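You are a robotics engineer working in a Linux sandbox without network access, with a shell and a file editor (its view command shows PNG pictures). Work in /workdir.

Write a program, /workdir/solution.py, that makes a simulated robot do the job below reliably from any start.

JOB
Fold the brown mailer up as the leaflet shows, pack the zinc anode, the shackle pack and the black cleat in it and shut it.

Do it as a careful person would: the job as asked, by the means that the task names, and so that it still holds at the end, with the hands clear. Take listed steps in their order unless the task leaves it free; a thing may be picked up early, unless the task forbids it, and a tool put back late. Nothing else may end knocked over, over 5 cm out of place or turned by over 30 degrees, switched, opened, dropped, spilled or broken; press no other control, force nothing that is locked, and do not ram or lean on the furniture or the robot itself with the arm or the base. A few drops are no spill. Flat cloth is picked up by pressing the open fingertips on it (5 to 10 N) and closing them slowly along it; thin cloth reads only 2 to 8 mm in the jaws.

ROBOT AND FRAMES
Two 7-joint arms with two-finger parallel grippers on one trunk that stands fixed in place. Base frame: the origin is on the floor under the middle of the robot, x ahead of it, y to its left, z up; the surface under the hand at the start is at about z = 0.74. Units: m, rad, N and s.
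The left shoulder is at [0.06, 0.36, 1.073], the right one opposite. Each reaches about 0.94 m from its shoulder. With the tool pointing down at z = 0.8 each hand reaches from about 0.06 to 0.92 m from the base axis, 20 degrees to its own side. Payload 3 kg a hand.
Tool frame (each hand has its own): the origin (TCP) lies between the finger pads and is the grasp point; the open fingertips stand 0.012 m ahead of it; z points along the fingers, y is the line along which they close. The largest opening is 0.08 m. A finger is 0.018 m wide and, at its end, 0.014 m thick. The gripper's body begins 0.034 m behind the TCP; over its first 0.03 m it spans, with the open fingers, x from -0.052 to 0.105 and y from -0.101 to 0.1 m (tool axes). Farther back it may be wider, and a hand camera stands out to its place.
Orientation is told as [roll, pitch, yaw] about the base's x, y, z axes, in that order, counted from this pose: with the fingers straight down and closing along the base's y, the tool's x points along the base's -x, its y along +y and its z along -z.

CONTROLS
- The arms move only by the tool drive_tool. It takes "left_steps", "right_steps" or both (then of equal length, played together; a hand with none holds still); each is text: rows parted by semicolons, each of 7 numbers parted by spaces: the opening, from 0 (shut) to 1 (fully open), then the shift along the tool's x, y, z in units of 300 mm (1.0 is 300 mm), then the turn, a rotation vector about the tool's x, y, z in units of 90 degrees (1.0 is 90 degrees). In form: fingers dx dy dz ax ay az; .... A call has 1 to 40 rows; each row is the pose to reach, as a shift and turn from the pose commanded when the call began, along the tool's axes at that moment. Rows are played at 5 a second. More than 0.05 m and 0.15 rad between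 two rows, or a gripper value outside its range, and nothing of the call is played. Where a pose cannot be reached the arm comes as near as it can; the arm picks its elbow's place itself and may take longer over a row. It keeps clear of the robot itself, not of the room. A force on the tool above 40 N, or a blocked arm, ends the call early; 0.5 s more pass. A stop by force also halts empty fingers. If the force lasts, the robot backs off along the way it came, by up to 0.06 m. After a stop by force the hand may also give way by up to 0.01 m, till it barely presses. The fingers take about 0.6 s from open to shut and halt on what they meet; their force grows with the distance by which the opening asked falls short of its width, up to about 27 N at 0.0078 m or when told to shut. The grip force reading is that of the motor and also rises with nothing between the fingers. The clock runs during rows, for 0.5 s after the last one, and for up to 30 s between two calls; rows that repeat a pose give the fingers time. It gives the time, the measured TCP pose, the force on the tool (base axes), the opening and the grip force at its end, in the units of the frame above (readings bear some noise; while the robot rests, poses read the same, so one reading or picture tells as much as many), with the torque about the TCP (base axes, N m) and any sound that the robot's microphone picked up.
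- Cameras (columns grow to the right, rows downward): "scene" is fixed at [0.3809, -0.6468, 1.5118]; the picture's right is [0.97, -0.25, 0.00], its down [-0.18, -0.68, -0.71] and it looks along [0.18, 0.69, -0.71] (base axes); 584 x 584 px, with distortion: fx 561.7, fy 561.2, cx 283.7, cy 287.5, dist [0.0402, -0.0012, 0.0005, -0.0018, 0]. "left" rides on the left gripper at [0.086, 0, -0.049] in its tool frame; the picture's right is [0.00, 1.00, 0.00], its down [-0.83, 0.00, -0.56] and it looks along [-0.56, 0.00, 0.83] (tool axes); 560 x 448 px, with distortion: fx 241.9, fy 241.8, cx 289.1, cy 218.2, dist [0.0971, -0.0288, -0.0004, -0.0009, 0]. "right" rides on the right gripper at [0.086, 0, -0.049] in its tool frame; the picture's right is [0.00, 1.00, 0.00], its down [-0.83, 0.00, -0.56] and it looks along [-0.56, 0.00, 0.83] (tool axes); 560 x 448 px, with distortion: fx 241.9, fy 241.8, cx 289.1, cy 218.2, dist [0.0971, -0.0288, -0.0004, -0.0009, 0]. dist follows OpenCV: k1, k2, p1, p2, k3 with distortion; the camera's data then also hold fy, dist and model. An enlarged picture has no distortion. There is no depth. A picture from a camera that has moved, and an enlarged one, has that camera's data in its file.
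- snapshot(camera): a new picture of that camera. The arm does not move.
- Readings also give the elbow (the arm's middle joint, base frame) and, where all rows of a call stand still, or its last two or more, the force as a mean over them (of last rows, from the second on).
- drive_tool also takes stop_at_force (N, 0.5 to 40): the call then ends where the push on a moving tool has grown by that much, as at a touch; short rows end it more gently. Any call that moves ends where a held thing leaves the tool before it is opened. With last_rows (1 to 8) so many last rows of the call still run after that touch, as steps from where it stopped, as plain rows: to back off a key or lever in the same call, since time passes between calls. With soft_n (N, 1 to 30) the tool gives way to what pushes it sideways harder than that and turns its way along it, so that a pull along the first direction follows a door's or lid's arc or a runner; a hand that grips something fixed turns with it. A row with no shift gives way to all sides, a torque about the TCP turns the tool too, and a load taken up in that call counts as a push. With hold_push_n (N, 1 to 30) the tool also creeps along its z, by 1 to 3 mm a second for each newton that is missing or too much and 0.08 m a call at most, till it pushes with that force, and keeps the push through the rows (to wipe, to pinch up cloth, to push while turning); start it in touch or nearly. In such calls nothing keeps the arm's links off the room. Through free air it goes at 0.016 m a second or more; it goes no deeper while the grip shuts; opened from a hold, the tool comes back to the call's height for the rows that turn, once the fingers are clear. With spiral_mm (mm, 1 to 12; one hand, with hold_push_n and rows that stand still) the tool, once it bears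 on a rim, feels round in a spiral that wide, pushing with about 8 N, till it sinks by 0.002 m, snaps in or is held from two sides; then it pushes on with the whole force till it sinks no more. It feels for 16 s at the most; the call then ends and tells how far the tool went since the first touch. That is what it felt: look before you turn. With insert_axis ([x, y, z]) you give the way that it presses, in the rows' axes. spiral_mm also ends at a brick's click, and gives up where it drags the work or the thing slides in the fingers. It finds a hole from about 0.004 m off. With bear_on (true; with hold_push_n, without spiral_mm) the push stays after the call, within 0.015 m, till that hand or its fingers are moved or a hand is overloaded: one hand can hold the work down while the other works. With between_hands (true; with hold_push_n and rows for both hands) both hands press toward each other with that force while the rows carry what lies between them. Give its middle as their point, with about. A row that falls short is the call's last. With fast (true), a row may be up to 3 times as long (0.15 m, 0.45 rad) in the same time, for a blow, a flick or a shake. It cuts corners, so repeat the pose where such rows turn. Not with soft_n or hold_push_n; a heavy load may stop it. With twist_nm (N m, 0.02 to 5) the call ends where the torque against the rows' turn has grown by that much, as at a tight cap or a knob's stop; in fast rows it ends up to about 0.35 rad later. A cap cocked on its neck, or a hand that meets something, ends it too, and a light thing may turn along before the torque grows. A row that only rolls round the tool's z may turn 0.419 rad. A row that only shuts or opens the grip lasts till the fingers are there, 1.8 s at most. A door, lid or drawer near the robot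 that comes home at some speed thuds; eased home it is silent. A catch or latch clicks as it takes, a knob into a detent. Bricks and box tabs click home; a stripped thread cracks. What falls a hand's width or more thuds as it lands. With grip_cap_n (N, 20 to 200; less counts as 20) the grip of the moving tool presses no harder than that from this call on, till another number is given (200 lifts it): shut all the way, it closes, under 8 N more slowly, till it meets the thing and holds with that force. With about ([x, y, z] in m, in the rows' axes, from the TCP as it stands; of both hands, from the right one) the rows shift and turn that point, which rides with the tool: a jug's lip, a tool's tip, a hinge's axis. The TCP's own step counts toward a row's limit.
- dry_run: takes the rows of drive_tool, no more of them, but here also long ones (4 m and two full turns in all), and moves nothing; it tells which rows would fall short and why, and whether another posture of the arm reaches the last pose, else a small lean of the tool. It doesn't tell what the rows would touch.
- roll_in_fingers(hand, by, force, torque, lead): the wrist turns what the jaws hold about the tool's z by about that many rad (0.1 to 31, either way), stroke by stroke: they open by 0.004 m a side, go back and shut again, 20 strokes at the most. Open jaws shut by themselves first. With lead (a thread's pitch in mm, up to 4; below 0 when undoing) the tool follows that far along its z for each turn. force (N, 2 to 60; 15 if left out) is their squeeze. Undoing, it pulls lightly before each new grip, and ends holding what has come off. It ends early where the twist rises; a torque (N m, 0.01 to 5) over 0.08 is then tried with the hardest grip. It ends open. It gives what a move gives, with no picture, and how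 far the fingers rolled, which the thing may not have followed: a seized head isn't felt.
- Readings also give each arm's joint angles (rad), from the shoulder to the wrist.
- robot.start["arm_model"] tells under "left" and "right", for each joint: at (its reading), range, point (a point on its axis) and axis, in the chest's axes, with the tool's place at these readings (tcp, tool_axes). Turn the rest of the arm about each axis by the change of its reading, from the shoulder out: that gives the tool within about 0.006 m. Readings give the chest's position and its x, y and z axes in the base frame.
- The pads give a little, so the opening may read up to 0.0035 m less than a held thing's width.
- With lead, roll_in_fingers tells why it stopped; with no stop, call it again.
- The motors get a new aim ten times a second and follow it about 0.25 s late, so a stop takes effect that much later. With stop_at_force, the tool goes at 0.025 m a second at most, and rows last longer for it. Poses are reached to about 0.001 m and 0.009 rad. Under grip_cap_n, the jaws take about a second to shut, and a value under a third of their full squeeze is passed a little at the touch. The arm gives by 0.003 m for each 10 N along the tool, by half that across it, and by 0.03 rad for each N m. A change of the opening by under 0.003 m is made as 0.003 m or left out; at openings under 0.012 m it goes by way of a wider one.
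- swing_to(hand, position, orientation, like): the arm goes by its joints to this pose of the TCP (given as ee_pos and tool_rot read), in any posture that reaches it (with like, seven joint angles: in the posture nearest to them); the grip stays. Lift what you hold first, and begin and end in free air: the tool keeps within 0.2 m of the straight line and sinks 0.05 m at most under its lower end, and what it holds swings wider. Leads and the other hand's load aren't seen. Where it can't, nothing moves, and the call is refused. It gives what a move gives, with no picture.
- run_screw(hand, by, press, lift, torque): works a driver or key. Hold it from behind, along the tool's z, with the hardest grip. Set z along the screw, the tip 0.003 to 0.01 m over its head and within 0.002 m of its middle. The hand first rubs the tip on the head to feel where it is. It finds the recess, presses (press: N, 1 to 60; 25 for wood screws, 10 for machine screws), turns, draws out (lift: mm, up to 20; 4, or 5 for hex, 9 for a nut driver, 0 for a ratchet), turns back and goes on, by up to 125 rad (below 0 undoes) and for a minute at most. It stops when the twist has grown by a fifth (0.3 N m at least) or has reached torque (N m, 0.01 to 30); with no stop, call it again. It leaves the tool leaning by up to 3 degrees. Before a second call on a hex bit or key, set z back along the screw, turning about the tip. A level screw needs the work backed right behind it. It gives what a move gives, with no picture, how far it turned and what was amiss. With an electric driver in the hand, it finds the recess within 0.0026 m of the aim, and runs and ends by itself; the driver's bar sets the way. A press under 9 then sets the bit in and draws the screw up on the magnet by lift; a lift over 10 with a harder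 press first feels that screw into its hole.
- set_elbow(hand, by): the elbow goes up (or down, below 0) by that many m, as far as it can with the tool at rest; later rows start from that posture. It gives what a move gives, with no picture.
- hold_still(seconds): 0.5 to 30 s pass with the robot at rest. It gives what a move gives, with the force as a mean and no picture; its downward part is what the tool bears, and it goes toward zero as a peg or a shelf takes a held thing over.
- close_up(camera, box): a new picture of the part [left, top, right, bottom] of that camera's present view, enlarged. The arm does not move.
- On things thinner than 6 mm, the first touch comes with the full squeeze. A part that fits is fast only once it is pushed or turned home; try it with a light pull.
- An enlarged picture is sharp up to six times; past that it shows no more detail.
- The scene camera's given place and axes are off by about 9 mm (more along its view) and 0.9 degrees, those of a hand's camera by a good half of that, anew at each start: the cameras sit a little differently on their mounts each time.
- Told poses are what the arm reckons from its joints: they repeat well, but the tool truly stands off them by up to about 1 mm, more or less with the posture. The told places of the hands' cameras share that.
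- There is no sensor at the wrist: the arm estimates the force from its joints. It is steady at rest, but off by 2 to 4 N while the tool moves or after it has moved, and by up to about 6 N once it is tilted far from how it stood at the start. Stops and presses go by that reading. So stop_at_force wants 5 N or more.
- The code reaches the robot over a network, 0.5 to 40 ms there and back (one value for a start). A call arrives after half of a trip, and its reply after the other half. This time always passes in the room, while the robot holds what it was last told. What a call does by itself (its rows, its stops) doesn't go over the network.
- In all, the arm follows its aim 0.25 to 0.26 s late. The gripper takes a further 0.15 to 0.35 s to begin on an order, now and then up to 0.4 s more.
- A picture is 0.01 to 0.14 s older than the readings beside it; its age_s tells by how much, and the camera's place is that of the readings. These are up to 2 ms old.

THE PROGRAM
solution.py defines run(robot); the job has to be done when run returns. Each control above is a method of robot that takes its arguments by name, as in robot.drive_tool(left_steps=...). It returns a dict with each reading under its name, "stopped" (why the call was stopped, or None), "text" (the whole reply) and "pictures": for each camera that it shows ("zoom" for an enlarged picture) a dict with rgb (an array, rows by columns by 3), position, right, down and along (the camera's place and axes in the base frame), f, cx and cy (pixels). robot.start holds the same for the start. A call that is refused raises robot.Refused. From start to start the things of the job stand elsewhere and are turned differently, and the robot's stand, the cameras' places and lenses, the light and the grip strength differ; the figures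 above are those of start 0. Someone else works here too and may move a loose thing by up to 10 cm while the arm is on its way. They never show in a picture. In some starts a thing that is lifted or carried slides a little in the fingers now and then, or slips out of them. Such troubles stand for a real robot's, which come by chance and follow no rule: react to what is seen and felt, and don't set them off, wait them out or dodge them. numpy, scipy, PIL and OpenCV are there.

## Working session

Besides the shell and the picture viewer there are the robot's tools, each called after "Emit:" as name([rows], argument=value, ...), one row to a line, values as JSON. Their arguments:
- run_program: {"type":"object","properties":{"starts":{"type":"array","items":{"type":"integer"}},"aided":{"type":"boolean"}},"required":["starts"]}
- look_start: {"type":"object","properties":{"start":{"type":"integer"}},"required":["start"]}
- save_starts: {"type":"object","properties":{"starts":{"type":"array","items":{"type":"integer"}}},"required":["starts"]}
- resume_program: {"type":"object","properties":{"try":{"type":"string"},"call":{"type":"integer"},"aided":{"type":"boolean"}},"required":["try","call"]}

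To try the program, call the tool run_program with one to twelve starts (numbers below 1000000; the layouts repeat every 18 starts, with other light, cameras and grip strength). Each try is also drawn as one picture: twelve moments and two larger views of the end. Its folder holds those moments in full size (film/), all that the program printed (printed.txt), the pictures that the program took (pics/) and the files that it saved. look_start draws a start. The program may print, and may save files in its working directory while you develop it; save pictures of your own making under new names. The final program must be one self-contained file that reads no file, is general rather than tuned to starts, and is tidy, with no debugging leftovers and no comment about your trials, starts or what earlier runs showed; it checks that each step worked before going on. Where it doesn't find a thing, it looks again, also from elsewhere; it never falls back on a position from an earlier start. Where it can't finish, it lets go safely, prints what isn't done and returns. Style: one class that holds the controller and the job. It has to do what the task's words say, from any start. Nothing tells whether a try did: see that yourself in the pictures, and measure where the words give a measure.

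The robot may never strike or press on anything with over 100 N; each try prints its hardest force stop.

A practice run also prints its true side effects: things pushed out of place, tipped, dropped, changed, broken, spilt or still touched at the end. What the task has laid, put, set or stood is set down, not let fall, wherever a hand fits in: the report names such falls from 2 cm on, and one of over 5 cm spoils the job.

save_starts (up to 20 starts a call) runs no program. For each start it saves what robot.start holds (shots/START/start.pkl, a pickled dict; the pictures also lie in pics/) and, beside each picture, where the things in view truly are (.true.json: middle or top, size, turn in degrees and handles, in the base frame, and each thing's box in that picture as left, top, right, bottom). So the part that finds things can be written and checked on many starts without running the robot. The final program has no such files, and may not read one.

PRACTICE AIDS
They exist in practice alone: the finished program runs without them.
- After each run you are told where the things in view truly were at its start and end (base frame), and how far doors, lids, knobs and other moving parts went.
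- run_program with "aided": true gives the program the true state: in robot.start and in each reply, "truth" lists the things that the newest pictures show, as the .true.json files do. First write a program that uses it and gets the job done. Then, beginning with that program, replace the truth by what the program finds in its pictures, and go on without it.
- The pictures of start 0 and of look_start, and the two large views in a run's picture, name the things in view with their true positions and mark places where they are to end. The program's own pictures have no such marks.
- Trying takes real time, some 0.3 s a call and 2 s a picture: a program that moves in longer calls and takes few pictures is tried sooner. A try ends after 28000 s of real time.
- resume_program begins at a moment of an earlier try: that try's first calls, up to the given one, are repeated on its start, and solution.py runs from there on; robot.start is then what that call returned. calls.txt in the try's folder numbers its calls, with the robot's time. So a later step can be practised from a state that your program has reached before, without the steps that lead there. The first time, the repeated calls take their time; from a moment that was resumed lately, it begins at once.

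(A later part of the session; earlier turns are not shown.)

```bash
cd /workdir; cat src/a_vision.py
```

```text
    # Seeing

    def eye(self, side, place, height, yaw):
        """The pose that puts the hand's camera this high above a place."""
        return self.aim(np.r_[place, self.table + height], yaw, 20, 0, self.pose[side][6], (0.086, 0, -0.049))

    def look(self, side, *poses):
        self.go(side, *poses, poses[-1], poses[-1])
        picture = self.call("snapshot", camera=NAME[side])["pictures"][NAME[side]]
        return dict(picture, side=side, log=np.log(cv2.GaussianBlur(picture["rgb"].astype(np.float32), (0, 0), 0.7) + 10))

    def project(self, view, points, mount=None):
        """The pixels of these points, and which of them are in the picture and clear of the fingers."""
        mount = (mount or self.mount)[view["side"]]
        local = (points - np.array(view["position"])) @ np.array([view["right"], view["down"], view["along"]]).T
        local += np.cross(mount[:3], local) + mount[3:]
        x, y = np.moveaxis(local[..., :2] / np.maximum(local[..., 2:], 0.01), -1, 0)
        k1, k2, p1, p2, k3 = view["dist"]
        r = np.minimum(x * x + y * y, 2.5)
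        scale = 1 + r * (k1 + r * (k2 + r * k3))
        column = view["cx"] + view["f"] * (x * scale + 2 * p1 * x * y + p2 * (r + 2 * x * x))
        row = view["cy"] + view["fy"] * (y * scale + 2 * p2 * x * y + p1 * (r + 2 * y * y))
        return np.stack([column, row], -1), (column > 1) & (column < view["rgb"].shape[1] - 2) & (row > 1) & (y < 0.24)

    def sample(self, view, tint, points):
        """A weighted sum of the log colours at a grid of points; NaN where they are not seen."""
        pixels, seen = self.project(view, points)
        values = cv2.remap(view["log"] @ np.float32(tint), pixels.astype(np.float32), None, cv2.INTER_LINEAR)
        return np.where(seen, values, np.float32(np.nan))

    def grid(self, xs, ys, height):
        return np.stack(np.broadcast_arrays(xs[:, None], ys[None, :], self.table + height), -1)

    def search(self, view, shape, middle, reach, yaws):
        """The best score (1 at most) and place [x, y, yaw] of a shape within reach [dx, dy] of middle."""
        cell = shape.inside * 0.65
        pairs = [(edge[:2] - shape.inside * edge[2:], edge[:2] + shape.outside * edge[2:]) for edge in shape.edges[::1 + len(shape.edges) // 64]]
        pairs += [(np.add(hole, (0, aside)), hole) for hole in shape.holes for aside in (-0.008, 0.008)] * 4
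        pad, (nx, ny) = int(np.linalg.norm(pairs, axis=2).max() / cell) + 2, (np.array(reach) / cell).astype(int)
        xs, ys = (centre + cell * np.arange(-n - pad, n + pad + 1) for centre, n in zip(middle, (nx, ny)))
        top, blueness = (self.sample(view, tint, self.grid(xs, ys, shape.height)) for tint in (shape.tint, (-1, 0, 1)))
        own = np.where(np.clip(blueness, *shape.blueness) == blueness, top, np.float32(np.nan))
        best = 0.0, np.r_[middle, 0]
        for yaw in yaws:
            score = 0
            for pair in pad + np.rint(np.array(pairs) @ spin(yaw)[:2, :2].T / cell).astype(int):
                inner, outer = (values[i:i + 2 * nx + 1, j:j + 2 * ny + 1] for values, (i, j) in zip((own, top), pair))
                score += cv2.patchNaNs(np.tanh(inner - outer), 0)
            i, j = np.unravel_index(score.argmax(), score.shape)
            best = max(best, (score[i, j] / len(pairs), np.array([xs[pad + i], ys[pad + j], yaw])), key=lambda found: found[0])
        return best

    def outline(self, shape, place):
        """The points and normals of a shape that lies at place [x, y, yaw]."""
        turn = spin(place[2])[:, :2].T
        return shape.edges[:, :2] @ turn + [*place[:2], self.table + shape.height], shape.edges[:, 2:] @ turn

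    def offsets(self, view, shape, place, reach):
        """How far outward each point of the outline really is; NaN where no edge shows."""
        points, normals = self.outline(shape, place)
        steps = np.arange(-reach - 0.002, reach + 0.00201, 0.00025)
        profiles = self.sample(view, shape.tint, points[:, None] + steps[:, None] * normals[:, None])
        drops = cv2.blur(np.nan_to_num(profiles[:, :-16] - profiles[:, 16:]), (5, 1))
        clear = (drops.max(axis=1) > 0.35) & ~np.isnan(profiles).any(axis=1)
        return np.where(clear, steps[8:-8][drops.argmax(axis=1)], np.nan)

    def fit(self, views, shape, place, reaches, calibrate=False):
        """Draw the outline onto the edges in the views; with calibrate, also correct the cameras' mounts.
        Gives the share of the outline that lies on an edge in the best view, and the place."""
        def unpack(values):
            return values[:3] * [1, 1, 200], dict(zip(NAME, values[3:].reshape(2, 6))) if calibrate else self.mount

        def misfit(values):
            place, mount = unpack(values)
            points = self.outline(shape, place)[0]
            return np.concatenate([((self.project(view, points[clear], mount)[0] - pixels) * across).sum(axis=1)
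                                   for view, clear, pixels, across in marks] + [values[3:] * 100])

        values = np.r_[np.divide(place, [1, 1, 200]), np.ravel(list(self.mount.values())) if calibrate else []]
        for reach in reaches:
            marks, (points, normals) = [], self.outline(shape, place)
            for view in views:
                offsets = self.offsets(view, shape, place, reach)
                clear = ~np.isnan(offsets)
                edge = (points + offsets[:, None] * normals)[clear]
                pixels = self.project(view, edge)[0]
                along = self.project(view, edge + np.cross([0, 0, 0.001], normals[clear]))[0] - pixels
                marks.append((view, clear, pixels, along[:, ::-1] * [1, -1] / np.linalg.norm(along, axis=1, keepdims=True)))
            if sum(mark[1].sum() for mark in marks) < 8:
                return 0.0, place
            values = least_squares(misfit, values, loss="soft_l1", f_scale=0.4, x_scale=0.001).x
            place, self.mount = unpack(values)
        return max(np.mean(np.abs(self.offsets(view, shape, place, 0.004)) < 0.002) for view in views), place

    def tour(self):
        """Pictures of the whole work place, from three sides with each hand."""
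        views = []
        for side in (RIGHT, LEFT):
            self.reset(side, 0)
            for x, y, yaw in ((0.47, 0.14, 0), (0.58, -0.02, 90), (0.71, 0.14, 180)):
                views.append(self.look(side, self.eye(side, (x, 0.04 - side * y), 0.41, side * yaw)))
            self.retire(side, lift=0)
        return views

    def boundary(self, views, xs, ys, axis):
        """Where the blue mat begins, going along xs (axis 0) or ys (axis 1)."""
        points = self.grid(xs, ys, 0)
        points[(np.abs((points - self.point(0, 0.08, 0)) @ spin(self.yaw)) < [0.235, 0.205, 1]).all(axis=-1)] = np.nan
        blue = np.moveaxis([self.sample(view, (-1, 0, 1), points) for view in views], axis + 1, 0)
        rise = np.nan_to_num(np.tanh((blue[6:] - blue[:-6]) / 0.3)).sum(axis=(1, 2))
        return (xs, ys)[axis][3 + np.convolve(rise, np.ones(5), "same").argmax()]

    def best(self, views, *search):
        return max((self.search(view, *search) for view in views), key=lambda found: found[0])

    def spot(self, name, views):
        """Search the bench for an item."""
        score, place = self.best(views, SHAPES[name], (self.edge + 0.26, np.mean(self.mat)), (0.25, np.ptp(self.mat) / 2 + 0.1), range(0, 180, 10))
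        self.note("spot %s %.2f %s" % (name, score, place))
        if score < 0.65:
            raise Failure(f"the {name} was not found")
        self.places[name] = place

    def survey(self):
        """Find the blank, correct the cameras' mounts on it, and find the bench's edge, the mat and the items."""
        views = self.tour()
        place = self.best(views, BLANK, (0.58, 0.04), (0.26, 0.3), range(-180, 180, 5))[1]
        share, place = self.fit(views, BLANK, place, (0.018, 0.008, 0.004, 0.003), calibrate=True)
        if share < 0.5:
            raise Failure("the blank was not found")
        self.centre, self.yaw = place[:2], wrap(place[2])
        self.edge = self.boundary(views, np.arange(0.24, 0.55, 0.001), np.arange(-0.35, 0.45, 0.004), 0)
        xs = self.edge + np.arange(0.02, 0.38, 0.004)
        self.mat = [self.boundary(views, xs, -side * np.arange(0.62, 0.15, -0.002), 1) for side in (RIGHT, LEFT)]
        self.lane = np.clip(np.mean(self.mat), -0.02, 0.05)
        score, self.leaflet = self.best(views, LEAFLET, (self.edge + 0.48, np.mean(self.mat)), (0.09, 0.2), range(-20, 21, 2))
        if score < 0.5:
            raise Failure("the leaflet was not found")
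        self.note("survey %.2f edge %.4f mat %s mounts %s %s" % (share, self.edge, np.round(self.mat, 3), *(1e3 * m for m in self.mount.values())))
        for name in ITEMS:
            self.spot(name, views)

    def locate(self, shape):
        """Find the mailer again, with both hands out of the way before and after. Gives the picture."""
        for aside, height in ((0, 0.38), (0.08, 0.43), (-0.08, 0.43)):
            over = self.point(aside, 0.07 if shape is BLANK else -0.03, 0)[:2]
            view = self.look(RIGHT, self.eye(RIGHT, over, height, (self.yaw + 135) % 180 - 45))
            place = self.search(view, shape, self.centre, (0.13, 0.13), self.yaw + np.arange(-48, 49, 4))[1]
            share, place = self.fit([view], shape, place, (0.008, 0.004, 0.003))
            if share > 0.6:
                self.centre, self.yaw = place[:2], wrap(place[2])
                self.note("located %.2f" % share)
                self.go(RIGHT, self.rest(RIGHT))
                return view
        raise Failure("the mailer was not found")
```

```bash
cd /workdir; cat src/b_fold.py
```

```text
    # Sliding and turning the mailer

    def edge_place(self):
        """Where the base's middle belongs for the front wall to overhang the bench."""
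        return np.array([self.edge + 0.066, self.lane])

    def route(self, goal, turn, outline):
        """The places (centre, yaw) through a turn that ends at goal; they keep near the robot, far from the leaflet."""
        places = []
        for angle in np.linspace(0, turn, int(abs(turn) / 5) + 2):
            axes = spin(self.yaw + angle)
            centre = np.array([max(STAND + 0.04, self.edge - 0.08) - (outline @ axes[0, :2]).min(), goal[1] - axes[1, 1] * 0.05])
            share = np.clip(abs(turn - angle) / 40, 0, 1)
            places.append((share * centre + (1 - share) * goal, self.yaw + angle))
        return places

    def hooks(self, centre, yaw, corner, flips, play, height):
        """Each hand with one fingertip on a side flap and the other just lower, in the corner between flap and ear."""
        poses = {}
        for side in NAME:
            su, sv = -side * np.array(corner)
            hook = sv * (-1) ** flips[side]
            point = np.r_[centre, self.table + CARD + height] + spin(yaw) @ [su * (0.149 + play), sv * (0.025 + play), 0]
            poses[side] = self.aim(point, yaw + 180 * flips[side], 0, -hook * 2.1, 0.03 / 0.08, (0, -hook * 0.015, TIP))
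        return poses

    def plan_stroke(self, goal, turn):
        """The longest part of a turn that the hands can make from two opposite corners."""
        way = [(self.centre, self.yaw), *self.route(goal, turn, OUTLINE)]
        options = []
        for corner in ((1, 1), (1, -1), (-1, 1), (-1, -1)):
            for left, right in itertools.product(range(-3, 3), range(-2, 4)):
                flips, count, room = {LEFT: left, RIGHT: right}, 0, 1.0
                for place in way:
                    poses = self.hooks(*place, corner, flips, 0, 0)
                    spread = poses[LEFT][1] - poses[RIGHT][1]
                    if spread < -0.02 or not all(self.reaches(side, poses[side]) for side in NAME):
                        break
                    count, room = count + 1, min(room, spread)
                options.append((count + room, corner, flips, way[:count]))
        corner, flips, way = max(options, key=lambda option: option[0])[1:]
        if len(way) < 2:
            raise Failure("the blank is out of reach")
        return corner, flips, way

    def square_up(self):
        """Slide the flat blank until its front wall faces the robot and overhangs the bench."""
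        goal = self.edge_place()
        for attempt in range(8):
            turn = wrap(-90 - self.yaw)
            if abs(turn) < 4 and abs(self.centre[0] - goal[0]) < 0.006 and abs(self.centre[1] - goal[1]) < 0.03:
                return
            corner, flips, way = self.plan_stroke(goal, turn)
            self.approach(self.hooks(*way[0], corner, flips, 0.005, 0.01), 0)
            tips = [self.hooks(*way[0], corner, flips, 0.005, height) for height in (0.002, -0.002)]
            try:
                self.move({side: [tip[side] for tip in tips] for side in NAME}, step=0.002)
                tips = [self.hooks(*place, corner, flips, 0.001, -0.002) for place in way]
                self.move({side: [tip[side] for tip in tips] for side in NAME}, step=0.014)
                self.centre, self.yaw = way[-1]
            except Bump:
                pass
            self.move({side: self.shifted(side, (0, 0, 0.012)) for side in NAME}, step=0.004)
            self.retire(LEFT, RIGHT)
            self.locate(BLANK)
        raise Failure("the blank could not be brought to the bench's edge")

    def wall_grip(self, side, yaw, opening):
        return self.aim(self.point(0, -0.054, 0.038), yaw, opening=opening)

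    def carry(self, side, turn, goal, outline):
        """Turn the mailer on the bench by its standing front wall, taking a new grip where the wrist runs out."""
        heading = self.yaw + turn
        while abs(heading - self.yaw) > 0.5:
            turn = heading - self.yaw
            options = [self.yaw + 180 * k for k in range(-3, 4)]
            options = [(np.clip(side * (yaw + turn), -62, 228) * side - yaw, yaw) for yaw in options if -66 <= side * yaw <= 232]
            part, yaw = max(options, key=lambda option: abs(option[0]))
            self.approach({side: self.wall_grip(side, yaw, 0.6)})
            self.go(side, self.wall_grip(side, yaw, 0.6), step=0.02)
            self.pinch(side, "front wall")
            path, first = [], self.yaw
            for centre, turned in self.route(goal, turn, outline)[1:]:
                if abs(turned - first) < abs(part) + 0.1:
                    self.centre, self.yaw = centre, turned
                    path.append(self.wall_grip(side, yaw + turned - first, 0))
            self.go(side, *path, step=0.016)
            self.grip(side, 0.6)
            self.note("carried")
            self.retire(side)
        self.yaw = wrap(self.yaw)

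    # Walls

    def raise_front_wall(self):
        def push(angle, radius=0.052):
            turn = np.radians(angle)
            return self.at(RIGHT, 0.05, -0.054 - radius * np.cos(turn) - 0.0015 * np.sin(turn),
                           CARD / 2 + radius * np.sin(turn) - 0.0015 * np.cos(turn),
                           np.interp(angle, [0, 120], [180, 170]), np.interp(angle, [-15, 0, 60], [23, 33, 48]), tool=(0.008, 0, TIP))

        self.approach({RIGHT: push(-16, 0.075)}, 0.06)
        self.go(RIGHT, push(-16, 0.075), push(-21, 0.059), step=0.012)
        hold = self.at(LEFT, 0.035, 0.02, CARD, 0, 41, 0, 0.9, tool=(-0.007, 0, TIP))
        self.approach({LEFT: hold}, 0.02)
        self.press(LEFT, hold)
        self.note("under")
        for a in (25, 65, 105, 145):
            self.go(RIGHT, *[push(angle) for angle in np.linspace(a - 40, a, 9)], step=0.008)
            self.note("front %d" % a)
            self.ang["Fw"] = a
        self.wait(14)
        self.note("held")
        self.ang["Fw"] = 80
        self.go(RIGHT, *[push(angle) for angle in range(125, 60, -10)], push(65, 0.07), step=0.02)
        self.note("front done")
        self.go(LEFT, self.shifted(LEFT, (0, 0, 0.015)), step=0.005)
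        self.retire(LEFT)
        self.retire(RIGHT, lift=0.03)

    def raise_back_wall(self):
        hold = self.aim(self.point(0.19, 0, CARD), self.yaw - 180, -15, 0, 0.8, (0.007, 0, TIP))
        self.approach({LEFT: hold}, 0.02)
        self.press(LEFT, hold)

        def push(angle, radius):
            turn = np.radians(angle)
            point = self.point(-0.04, 0.054 + radius * np.cos(turn) + 0.0015 * np.sin(turn),
                               CARD / 2 + radius * np.sin(turn) - 0.0015 * np.cos(turn))
            return self.aim(point, self.yaw + 115, np.interp(angle, [-5, 0, 90], [23, 33, 50]), tool=(0.008, 0, TIP))

        self.approach({RIGHT: push(-5.3, 0.236)}, 0.06)
        self.go(RIGHT, push(-5.3, 0.236), push(-5.8, 0.215), step=0.012)
        self.note("under")
        reach = lambda angle: np.interp(angle, [-5, 0, 100, 135], [0.215, 0.208, 0.208, 0.12])
        for a in (22, 52, 82, 112, 142):
            self.go(RIGHT, *[push(angle, reach(angle)) for angle in np.linspace(max(a - 30, -3), a, 9)], step=0.015)
            self.note("back %d" % a)
            self.ang["Bw"] = a
        self.wait(12)
        self.note("held")
        self.ang["Bw"] = 80
        self.go(RIGHT, *[push(angle, reach(angle)) for angle in range(125, 50, -10)], push(50, 0.25), step=0.03)
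        self.note("back done")
        self.retire(RIGHT)
        self.go(LEFT, self.shifted(LEFT, (0, 0, 0.015)), step=0.005)
        self.retire(LEFT)

    # Ears and sides: one hand holds the front wall while the other works

    def wall_hold(self, side, opening=0.0, back=0.0):
        return self.at(side, 0.054, -0.054, 0.045, 90, -40, 0, opening, (0, 0, TIP + back))

    def hold_wall(self, side):
        self.approach({side: self.wall_hold(side, 0.55, 0.04)}, 0.03)
        self.go(side, self.wall_hold(side, 0.55, 0.04), self.wall_hold(side, 0.55), step=0.015)
        self.pinch(side, "front wall")

    def let_go_wall(self, side):
        self.grip(side, 0.55)
        self.go(side, self.wall_hold(side, 0.55, 0.04), step=0.015)
        self.retire(side)

    def ear_contact(self, side, end, hinge, angle, radius, height, gap, *hand, **fingers):
        """A hand against the outside of the front (end -1) or back (end 1) ear, whose hinge lies at v = hinge."""
        turn = np.radians(angle)
        u, v = 0.09 + radius * np.cos(turn), hinge - end * radius * np.sin(turn)
        return self.against(self.at(side, u, v, height, *hand), self.point(side * u, v, 0.052),
                            self.direction(side, np.sin(turn), end * np.cos(turn), 0), np.array([0, 0, 1.0]), gap, **fingers)

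    def front_ear(self, side, angle, gap=0.0):
        return self.ear_contact(side, -1, -0.054, angle, np.interp(angle, [0, 90], [0.04, 0.036]), 0.035, gap, 0)

    def back_ear(self, side, angle, gap=0.0):
        """The open jaws straddle the ear and turn with it, which keeps the gripper clear of the lid's wing."""
        opening = np.interp(angle, [75, 120], [0.9, 0.6])
        hand = (np.interp(angle, [0, 15, 100], [90, 85, 5]), np.interp(angle, [60, 100], [-34, -25]),
                np.interp(angle, [0, 15, 30, 60, 100], [-7, 1, 12, 19, 25]), opening, (0, -0.04 * opening, TIP))
        return self.ear_contact(side, 1, np.interp(angle, [30, 100], [0.055, 0.06]), angle, 0.04, 0.033, gap, *hand, fingers=(-side,))

    def fold_ears(self, side):
        start = self.back_ear(side, 0, 0.023)
        self.approach({side: self.backed(start, 0.04)}, 0.03)
        for name, push, start in (("Be", self.back_ear, start), ("Fe", self.front_ear, self.front_ear(side, 0, 0.007))):
            self.go(side, self.backed(start, 0.04))
            self.go(side, start, push(side, 0), step=0.01)
            self.note("behind")
            for a in (30, 60, 90, 120, 150):
                self.go(side, *[push(side, angle) for angle in np.linspace(a - 30, a, 5)], step=0.008)
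                self.note("ear %d" % a)
            self.wait(4)
            self.go(side, *[push(side, angle) for angle in (130, 110, 90)], push(side, 85, 0.008), step=0.015)
            self.ang["LR"[side > 0] + name] = 85
            self.go(side, self.backed(self.pose[side], 0.055), *[self.backed(push(side, angle), 0.07) for angle in (60, 30, 0) if name == "Be"])
            self.note("ear done")
        self.retire(side)

    def lid_hold(self, side, angle, opening=0.0, back=0.0, press=0.0):
        """The jaws on the lid's upper corner, with the back wall standing at this angle."""
        pose = self.at(side, 0.078, 0.054, 0.142 - press, 90, -50, 0, opening, (0, 0, TIP + back))
        return swung(pose, self.point(0, 0.054, CARD / 2), self.direction(1, -1, 0, 0), 90 - angle)

    def hold_lid(self, side):
        """Change the grip from the front wall to the lid, and stand the back wall upright with it."""
        self.grip(side, 0.55)
        self.go(side, self.wall_hold(side, 0.55, 0.05), self.lid_hold(side, 76, 1, 0.07))
        self.go(side, self.lid_hold(side, 76, 1), step=0.02)
        self.note("at lid")
        self.pinch(side, "lid")
        self.note("lid gripped %.4f" % self.gap(side))
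        self.go(side, *[self.lid_hold(side, angle, press=0.0035) for angle in (76, 80, 84, 87, 90)], step=0.008)
        self.ang["Bw"] = 90
        self.note("upright")

    def flap_push(self, side, angle, yaw=90, radius=None):
        turn, pitch = np.radians(angle), -25 * (yaw / 90) ** 2
        radius = radius or np.interp(angle, [45, 90], [0.12, 0.106])
        u, w = 0.0935 + radius * np.cos(turn), CARD / 2 + radius * np.sin(turn)
        pose = self.at(side, u, np.interp(yaw, [0, 90], [-0.004, -0.033]), w, yaw, pitch, tool=(-0.0075 * yaw / 90, 0, TIP))
        if angle < 70:
            return pose
        along = self.direction(side, np.cos(turn), 0, np.sin(turn))
        return self.against(pose, self.point(side * 0.0935, 0, 0) + 0.131 * along, self.direction(side, np.sin(turn), 0, -np.cos(turn)), along)

    def roll_push(self, side, angle, outer):
        """One finger against the inner wall, folded over by this angle; the other one at u = outer."""
        turn = np.radians(angle)
        along, normal = np.array([-np.sin(turn), 0, np.cos(turn)]), np.array([np.cos(turn), 0, np.sin(turn)])
        hinge = np.array([0.0935 - 0.007 * np.sin(turn / 2), 0, 0.0639 + 0.007 * np.cos(turn / 2)])
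        u, _, w = hinge + 0.042 * along + CARD / 2 * normal
        pad = u + np.interp(angle, [75, 105], [0.0125, 0])
        opening = max(outer - pad, 0)
        return self.at(side, pad + opening / 2, np.interp(angle, [0, 60], [-0.004, -0.012]), w, 0, 0, 0, opening / 0.08)

    def lift_flap(self, side):
        other = -side
        hold, crease = self.pose[other], self.point(0, 0.054, 0)
        self.go(other, *[swung(hold, crease, self.direction(1, -1, 0, 0), angle) for angle in (6, 12, 18, 24)], step=0.01)
        self.note("tilted")
        self.approach({side: self.flap_push(side, 2, radius=0.155)}, 0.05)
        self.go(side, self.flap_push(side, 3, radius=0.155), self.flap_push(side, 3.5), step=0.012)
        self.note("under")
        self.go(side, *[self.flap_push(side, angle) for angle in range(8, 41, 4)], step=0.01)
        self.note("flap 40")
        self.go(other, *[swung(hold, crease, self.direction(1, -1, 0, 0), angle) for angle in (18, 12, 6, 0)], step=0.01)
        self.note("level")

    def swing_flap(self, side, first, last):
        self.go(side, *[self.flap_push(side, angle) for angle in np.linspace(first, last, 10)], step=0.012)
        self.note("flap %d" % last)

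    def roll_side(self, side):
        self.swing_flap(side, 40, 70)
        self.go(side, *[self.flap_push(side, np.interp(yaw, [55, 90], [90, 70]), yaw) for yaw in np.linspace(90, 0, 13)])
        self.note("turned")
        self.go(side, *[self.roll_push(side, angle, np.interp(angle, [105, 130], [0.108, 0.097])) for angle in range(0, 161, 5)], step=0.006)
        self.note("rolled")

        self.seat(side)
        self.retire(side, lift=0.02)
        self.note("side done")

    def seat(self, side):
        """Close on the double wall just short of clamping it, and press it down till its two tabs click home."""
        def jaws(w, gap, u=0.0903):
            return self.at(side, u, -0.012, w, 0, opening=gap / 0.08)

        def note(tag):
            self.note("%s g%.4f z%.4f %.0fN" % (tag, self.gap(side), self.read(side, "ee_pos")[2] - 0.752, self.read(side, "gripper_force")))

        self.clicks = 0
        gap = 0.0101
        for attempt in range(6):
            try:
                self.go(side, jaws(0.028, 0.02, 0.087), step=0.002)
                note("eased")
                self.go(side, jaws(0.028, gap + 0.004, 0.0885))
                self.go(side, jaws(0.028, gap))
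                note("closed")
                self.go(side, jaws(0.024, gap), step=0.002)
                note("lower")
                self.go(side, jaws(0.018, gap), step=0.002)
                note("pressed")
            except Bump:
                note("bump")
            if self.clicks >= 2:
                break
            gap += np.clip(0.0099 - self.gap(side), -0.0006, 0.0006) - 0.0003
        self.grip(side, 0.035 / 0.08)
        self.sync(side)
        self.go(side, jaws(0.08, 0.035), step=0.02)
        if self.clicks < 2:
            raise Failure("a side wall did not lock")

    def let_go_lid(self, side):
        self.go(side, self.lid_hold(side, 89, 0.4))
        self.go(side, self.lid_hold(side, 89, 0.4, 0.06), step=0.02)
        self.retire(side, lift=0.02)
```

```bash
cd /workdir; cat src/c_pack.py; cat src/c_run.py; cat src/dev.py; cat tools/mk.sh
```

```text
    # The items

    def grasp(self, name, place):
        """The hand and its pose for an item; the hand turns a little askew where that keeps it over free bench."""
        side = LEFT if place[1] > self.lane else RIGHT
        options = []
        for askew, flip in itertools.product((0, -15, 15, -28, 28), range(-3, 4)):
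            pose = self.aim([*place[:2], self.table + 0.007], place[2] + askew + 180 * flip, opening=(ITEMS[name].width + 0.036) / 0.08, tool=(-0.008, 0, TIP))
            x, y = (HAND @ attitude(pose)[:2, :2].T + pose[:2]).T
            crowding = np.max([0 * x, 0 * x + 3 * (self.overreach(pose) + 0.005), y - self.mat[1] - 0.1, self.mat[0] - 0.1 - y,
                               self.standing * np.minimum(0.15 - np.abs(y - self.centre[1]), 0.09 - np.abs(x - self.centre[0]))])
            if -75 <= side * pose[3] <= 185:
                options.append((crowding + abs(askew) * 0.0003 + abs(pose[3] - side * 40) * 0.00001, pose))
        return side, min(options, key=lambda option: option[0])[1]

    def find(self, name):
        """Look at an item from right above, and search the bench if it is gone. The hand stays over it."""
        shape, busy = SHAPES[name], None
        for attempt in range(5):
            expected = self.places[name]
            side, pose = self.grasp(name, expected)
            if busy != side:
                if busy:
                    self.retire(busy, lift=0)
                self.reset(side, pose[3])
            view = self.look(side, self.eye(side, expected[:2], 0.29, pose[3] if expected[0] < 0.66 else side * 90))
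            score, place = self.search(view, shape, expected[:2], (0.13, 0.13), range(0, 180, 6))
            busy = side
            if score < (0.68 if attempt else 0.8):
                self.retire(side, lift=0)
                self.spot(name, self.tour())
                busy = None
                continue
            self.places[name] = place = self.fit([view], shape, place, (0.005, 0.003))[1]
            self.note("found %s %.2f %s" % (name, score, place))
            if np.linalg.norm(place[:2] - expected[:2]) < 0.035 and self.grasp(name, place)[0] == side:
                return self.grasp(name, place)
        raise Failure(f"the {name} was not found")

    def check_held(self, side, name):
        if not -0.004 < self.gap(side) - ITEMS[name].held < 0.005:
            raise Failure(f"the {name} is not in the jaws")

    def pick(self, name):
        side, pose = self.find(name)
        self.go(side, pose + [0, 0, 0.12, 0, 0, 0, 0], pose + [0, 0, 0.04, 0, 0, 0, 0], pose + [0, 0, 0.018, 0, 0, 0, 0])
        if self.go(side, pose, step=0.005, stop_at_force=12):
            raise Failure(f"the fingers met something at the {name}")
        self.grip(side, 0)
        self.note("gripped %.4f" % self.gap(side))
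        self.check_held(side, name)
        self.go(side, self.shifted(side, (0, 0, 0.028)), step=0.012)
        self.check_held(side, name)
        return side

    def clearance(self, name, place):
        """How far an item at this place keeps from the mailer's way, from the hands' work and from the other items."""
        corners = np.multiply([(-1, -1), (1, -1), (1, 1), (-1, 1)], ITEMS[name][:2]) / 2 @ spin(place[2])[:2, :2].T + place[:2]
        outline = OUTLINE @ spin(self.yaw)[:2, :2].T
        slide = cv2.convexHull(np.float32([*(outline + self.centre), *(outline + self.route(self.edge_place(), wrap(-90 - self.yaw), OUTLINE)[0][0])]))
        aside = np.abs(corners[:, 1] - self.lane).min()
        return min(aside - 0.26, max(aside - 0.355, WORK - 0.062 - corners[:, 0].max(), corners[:, 0].min() - WORK + 0.004),
                   *(-cv2.pointPolygonTest(slide, tuple(corner), True) - 0.012 for corner in corners),
                   *(np.linalg.norm(place[:2] - other[:2]) - 0.06 for key, other in self.places.items() if key != name))

    def park(self, name):
        """Set an item aside if it lies in the way."""
        place = self.places[name]
        if self.clearance(name, place) > 0:
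            return
        side = self.pick(name)
        spots = [np.array([x, y, 0]) for x in np.arange(max(0.41, self.edge + 0.06), self.edge + 0.37, 0.01) for y in self.lane - side * np.arange(0.29, 0.4, 0.01)
                 if y == self.lane - side * 0.29 or self.mat[0] + 0.05 < y < self.mat[1] - 0.05]
        others = [other[:2] for key, other in self.places.items() if key != name]
        spot = max(spots, key=lambda spot: min(self.clearance(name, spot), np.linalg.norm(others - spot[:2], axis=1).min() - 0.085, 0.015)
                   - 0.01 * np.linalg.norm(spot[:2] - place[:2]))
        pose = self.aim([*spot[:2], self.table + 0.008], 0, tool=(-0.008, 0, TIP))
        self.go(side, pose + [0, 0, 0.028, 0, 0, 0, 0], step=0.025)
        self.check_held(side, name)
        self.go(side, pose, step=0.006, stop_at_force=8)
        self.places[name] = spot
        self.grip(side, (self.gap(side) + 0.025) / 0.08)
        self.note("parked %s %s" % (name, spot))
        self.retire(side)

    def pack(self, name):
        side = self.pick(name)
        u, out = side * ITEMS[name].u, self.shifted(side)
        out[1] = self.centre[1] - side * max(0.26, abs(out[1] - self.centre[1]))
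        self.go(side, out, self.at(side, 0.26, -0.03, 0.034, 0), self.at(side, 0.22, -0.02, 0.09, 0), step=0.03)
        self.check_held(side, name)
        self.go(side, self.at(side, u, -0.012, 0.09, 0), self.at(side, u, -0.003, 0.075, 0), self.at(side, u, -0.003, 0.03, 0), step=0.02)
        self.go(side, self.at(side, u, -0.003, 0.021, 0), step=0.004)
        self.note("lowered %.4f" % self.gap(side))
        self.check_held(side, name)
        self.grip(side, (self.gap(side) + 0.008) / 0.08)
        self.go(side, self.shifted(side, (0, 0, 0.03)), self.shifted(side, (-0.02, 0, 0.07)), step=0.02)
        self.retire(side, lift=0.0)

    # The lid

    def tuck_hold(self, side, opening=0.0, back=0.0):
        """The jaws on the tuck from above, across the middle, so that they are near the other hand's wing."""
        return self.at(side, -0.03, 0.054, 0.191, 90, -8, 0, opening, (0, 0, TIP + back))

    def hold_tuck(self, side):
        self.approach({side: self.tuck_hold(side, 0.6, 0.05)}, 0.0)
        self.go(side, self.tuck_hold(side, 0.6), step=0.025)
        self.pinch(side, "tuck")
        self.note("tuck held")

    def wing_push(self, side, angle, gap=0.0):
        """The front finger against the wing, folded by this angle; the rear finger stays behind the lid."""
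        turn, edge = np.radians(angle), 0.012 * (angle < 90)
        along, normal = self.direction(side, np.cos(turn), -np.sin(turn), 0), self.direction(side, np.sin(turn), np.cos(turn), 0)
        hinge = self.point(side * 0.082, 0.054, 0.128)
        pose = self.aim(hinge + (0.034 + edge) * along, side * 90 + wrap(self.yaw + 90), -65, 0, 0.65, (-0.0075, side * (0.026 + edge), TIP))
        return self.against(pose, hinge + 0.053 * along, normal, along, gap, (side,))

    def fold_wing(self, side):
        """Swing the wing round and squeeze it nearly flat on the lid, so that it springs back to a right angle."""
        start = self.wing_push(side, 0, 0.012)
        self.approach({side: self.backed(start, 0.04)}, 0.0)
        self.go(side, start, step=0.025)
        self.note("behind")
        for a in (45, 90, 135):
            self.go(side, *[self.wing_push(side, angle) for angle in np.linspace(a - 45, a, 7)], step=0.008)
            self.note("wing %d" % a)
            self.ang["LR"[side > 0] + "lidwg"] = a
        self.go(side, self.at(side, 0.059, 0.0554 - 0.0055, 0.128, 90, -65, 0, 0.011 / 0.08, (-0.0075, 0, TIP)))
        self.ang["LR"[side > 0] + "lidwg"] = 160
        self.wait(4)
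        self.note("flat %.4f" % self.gap(side))
        self.go(side, self.wing_push(side, 135))
        self.ang["LR"[side > 0] + "lidwg"] = 92
        self.go(side, *[self.wing_push(side, angle) for angle in (120, 105, 90)], self.backed(self.wing_push(side, 90), 0.04), step=0.012)
        self.note("wing done")

    def hold_box(self, side):
        pose = self.at(side, 0.089, 0, 0.0692, 90, -40, 0, 0.65, (-0.0075, 0, TIP))
        self.go(side, self.backed(pose, 0.03))
        self.press(side, pose, 0.004)
        self.note("box held")

    def fold_tuck(self, side):
        def grip(angle, opening=0.0, back=0.0):
            pose = self.at(side, 0.02, 0.054, 0.192, 90, 8, 0, opening, (0, 0, TIP + back))
            return swung(pose, self.point(0, 0.054, 0.1694), self.direction(1, 1, 0, 0), angle)

        self.grip(side, 0.5)
        self.go(side, self.tuck_hold(side, 0.5, 0.015), grip(0, 0.5, 0.01), grip(0, 0.5), step=0.02)
        self.pinch(side, "tuck")
        self.go(side, *[grip(angle) for angle in range(5, 86, 5)], step=0.01)
        self.ang["tuck"] = 85
        self.wait(2)
        self.note("tuck bent")
        self.go(side, *[grip(angle) for angle in (75, 65, 55, 48)], step=0.01)
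        self.ang["tuck"] = 48
        self.grip(side, 0.35)
        self.go(side, grip(48, 0.35, 0.05), step=0.025)
        self.note("tuck done")

    def straddle(self, side, lid, tuck, gap=0.0):
        """The open jaws across the corner between lid and tuck, holding them folded by these angles."""
        first, second = np.radians(lid), np.radians(lid + tuck)
        crease = np.array([0, 0.054 - 0.1055 * np.sin(first), 0.0639 + 0.1055 * np.cos(first)])
        along, normal = np.array([0, -np.sin(second), np.cos(second)]), np.array([0, np.cos(second), np.sin(second)])
        lean = max(lid + np.degrees(np.arcsin(0.73 * np.sin(np.radians(tuck)))) - 90, -25)
        pose = self.at(side, *crease + 0.035 * along, 90, 0, -lean, 0.05 / 0.08, (0, 0.025, TIP))
        return self.against(pose, self.point(*crease + 0.055 * along), self.direction(1, *normal), self.direction(1, *along), gap, (side,))

    def lid_push(self, side, lid):
        """The rear finger on the lid, the front one clear of its edge."""
        turn = np.radians(lid)
        return self.at(side, 0, 0.054 - 0.056 * np.sin(turn), 0.0639 + CARD / 2 + 0.056 * np.cos(turn), 90, 0, 0, 0.9, (0, -0.036, TIP))

    def lower_lid(self, side):
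        start = self.straddle(side, 0, 45, 0.008)
        self.go(side, self.backed(self.straddle(side, 0, 45, 0.008), 0.04) + [-0.03, 0, 0.03, 0, 0, 0, 0], self.backed(start, 0.03))
        self.go(side, start, step=0.015)
        self.note("over tuck")
        last = 0
        for lid in (9, 18, 28, 36, 42, 48, 56, 65):
            tuck = lambda lid: np.interp(lid, [0, 18, 28, 42, 48], [45, 63, 75, 108, 121])
            self.ang.update(lid=lid, tuck=tuck(lid))
            self.go(side, *[self.straddle(side, angle, tuck(angle)) for angle in np.linspace(last, lid, 4)[1:]], step=0.007)
            last = lid
            self.note("lid %d" % lid)
        for lid in (70, 80, 90):
            self.ang.update(lid=lid, tuck=np.interp(lid, [68, 90], [100, 90]))
            self.go(side, self.lid_push(side, lid), step=0.005)
            self.note("shut %d" % lid)
        self.wait(3)
        edge = self.at(side, 0.035, -0.046, 0.0653, 90)
        self.go(side, self.shifted(side, (0, 0, 0.02)), edge + [0, 0, 0.02, 0, 0, 0, 0], step=0.02)
        self.note("lifted")
        self.press(side, edge, 0.002)
        self.wait(6)
        self.note("pressed")
        self.go(side, self.shifted(side, (0, 0, 0.02)), step=0.01)
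        self.note("shut")

    def shut(self):
        self.hold_tuck(LEFT)
        self.fold_wing(RIGHT)
        self.grip(LEFT, 0.6)
        self.go(LEFT, self.tuck_hold(LEFT, 0.6, 0.05), step=0.025)
        self.retire(LEFT, RIGHT, lift=0.0)
        self.hold_tuck(RIGHT)
        self.fold_wing(LEFT)
        self.hold_box(LEFT)
        self.fold_tuck(RIGHT)
        self.lower_lid(RIGHT)
        self.go(LEFT, self.shifted(LEFT, (0, 0, 0.02)), step=0.005)
        self.retire(LEFT, RIGHT)

    # The job

    def release(self):
        """Let go of everything and bring both hands to their resting places."""
        for side in NAME:
            self.sync(side)
            if np.linalg.norm(self.pose[side][:3] - self.rest(side)[:3]) > 0.01:
                try:
                    self.grip(side, min(1.0, (self.gap(side) + 0.025) / 0.08))
                    self.sync(side)
                    self.go(side, self.backed(self.pose[side], 0.06), step=0.015)
                    self.retire(side, lift=0.03)
                except Bump:
                    self.go(side, self.shifted(side, (0, 0, 0.1)))

    def persist(self, step, *arguments, tries=3):
        """Do a step, and begin it anew with free hands if it fails."""
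        for attempt in range(1, tries + 1):
            try:
                return step(*arguments)
            except Failure as failure:
                self.note("RETRY %s" % failure)
                if attempt == tries:
                    raise
                self.release()

    def fold_walls(self):
        self.square_up()
        self.raise_front_wall()
        self.locate(FLAPS)
        self.carry(LEFT, 70 - self.yaw, np.array([max(self.edge + 0.135, min(self.edge + 0.246, 0.543)), self.lane]), OUTLINE[[2, 3, 4, 5, 8, 9, 10, 11]])
        self.locate(FLAPS)
        self.raise_back_wall()
        self.standing = True
        self.locate(FLAPS)
        self.carry(RIGHT, -90 - self.yaw, np.array([WORK, self.lane]), OUTLINE[[2, 3, 8, 9]])
        self.locate(FLAPS)

    def fold_sides(self):
        self.hold_wall(LEFT)
        self.fold_ears(RIGHT)
        self.let_go_wall(LEFT)
        self.hold_wall(RIGHT)
        self.fold_ears(LEFT)
        self.lift_flap(LEFT)
        self.swing_flap(LEFT, 40, 90)
        self.wait(2)
        self.swing_flap(LEFT, 85, 38)
        self.hold_lid(RIGHT)
        self.roll_side(LEFT)
        self.let_go_lid(RIGHT)
        self.locate(RIGHT_FLAP)
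        self.hold_wall(LEFT)
        self.lift_flap(RIGHT)
        self.roll_side(RIGHT)
        self.let_go_wall(LEFT)
        self.locate(RIM)

    def work(self):
        self.move({side: self.rest(side) for side in NAME})
        self.persist(self.survey)
        for name in ITEMS:
            self.persist(self.park, name)
        self.fold_walls()
        self.fold_sides()
        for name in ITEMS:
            self.persist(self.pack, name, tries=4)
        self.locate(RIM)
        self.shut()
        self.locate(RIM)


SHORT = {'right':'R','left':'L','front':'F','back':'B','wall':'w','ear':'e','outer':'o','inner':'i','top':'t','lid':'lid','wing':'wg','tuck':'tuck','flap':''}
np.set_printoptions(precision=3, suppress=True, linewidth=200)
class Dev(MailerJob):
    def __init__(s, robot):
        s.lines = []; s.n = 0; s.th = {}; s.now = {}
        MailerJob.__init__(s, robot)
        s.keep(robot.start)
    def keep(s, r):
        s.now = {t["name"]: t for t in r.get("truth", []) or []}
        s.th.update(s.now)
    def call(s, control, **kw):
        s.n += 1
        r = MailerJob.call(s, control, **kw); s.keep(r)
        snd = [l for l in r['text'].split('\n') if 'sound' in l.lower() or 'click' in l or 'thud' in l or 'heard' in l]
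        if r.get('stopped') or 'out of reach' in r['text'] or snd:
            s.log('#%d !!' % s.n, (r.get('stopped') or '')[:110], [l[:250] for l in r['text'].split('\n') if 'out of reach' in l] or '', snd or '')
        return r
    def move(s, paths, step=0.045, **o):
        r = MailerJob.move(s, paths, step, **o)
        for h in paths:
            e = s.read(h, 'ee_pos') - s.pose[h][:3]
            if np.linalg.norm(e) > 0.0025: s.log('#%d off %s' % (s.n, NAME[h]), (e * 1e3).round(1), s.read(h, 'force'))
        return r
    def snap(s, *cams):
        for c in cams: s.call('snapshot', camera=c)
    def log(s, *a): s.lines.append(' '.join(str(x) for x in a))
    def note(s, tag, joints=False):
        a = ' '.join(''.join(SHORT[w] for w in n.split()[2:]) + '=%.0f' % t['now'] for n, t in sorted(s.now.items()) if 'now' in t and 'mailer' in n and abs(t['now']) > 1.4)
        b = s.now.get('brown mailer')
        if b is None or s.centre is None: b = ''
        else: b = 'd(%.1f %.1f %.0f) %.1f t%s' % (*((np.array(b['centre']) - np.r_[s.centre, 0.741]) * 1e3 @ spin(s.yaw)), wrap(b['yaw'] - s.yaw), b['tilt'])
        for n in ITEMS:
            if n in tag and n in s.now: a = 'true %s %s' % (s.now[n]['centre'], s.now[n]['yaw'] % 180)
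        if tag.startswith(('located', 'survey')): b += ' at %s %.1f' % (s.centre, s.yaw)
        f = ' '.join('%s(%.0f %.0f %.0f)' % (NAME[h][0], *s.read(h, 'force')) for h in NAME)
        s.log('#%d %s t%.0f %s | %s | %s' % (s.n, tag, s.reading['time_s'], a, b, f), *([s.read(h, 'joint angles').round(1) for h in NAME] if joints else []))
def run(robot):
    d = Dev(robot)
    try: job(d)
    except Failure as e:
        d.log('FAILED', e); d.snap('scene', 'left', 'right'); d.note('end', True)
    except Exception:
        import traceback; d.log(traceback.format_exc())
    finally:
        d.log('STATE', dict(edge=d.edge, lane=d.lane, mat=d.mat, mount={k: v.round(5).tolist() for k, v in d.mount.items()}))
        open('log.txt', 'w').write('\n'.join(d.lines) + '\n')
cd /workdir; cat src/[a-c]_*.py src/dev.py > solution.py; cat >> solution.py; python3 -c "import ast;ast.parse(open('solution.py').read())"
```

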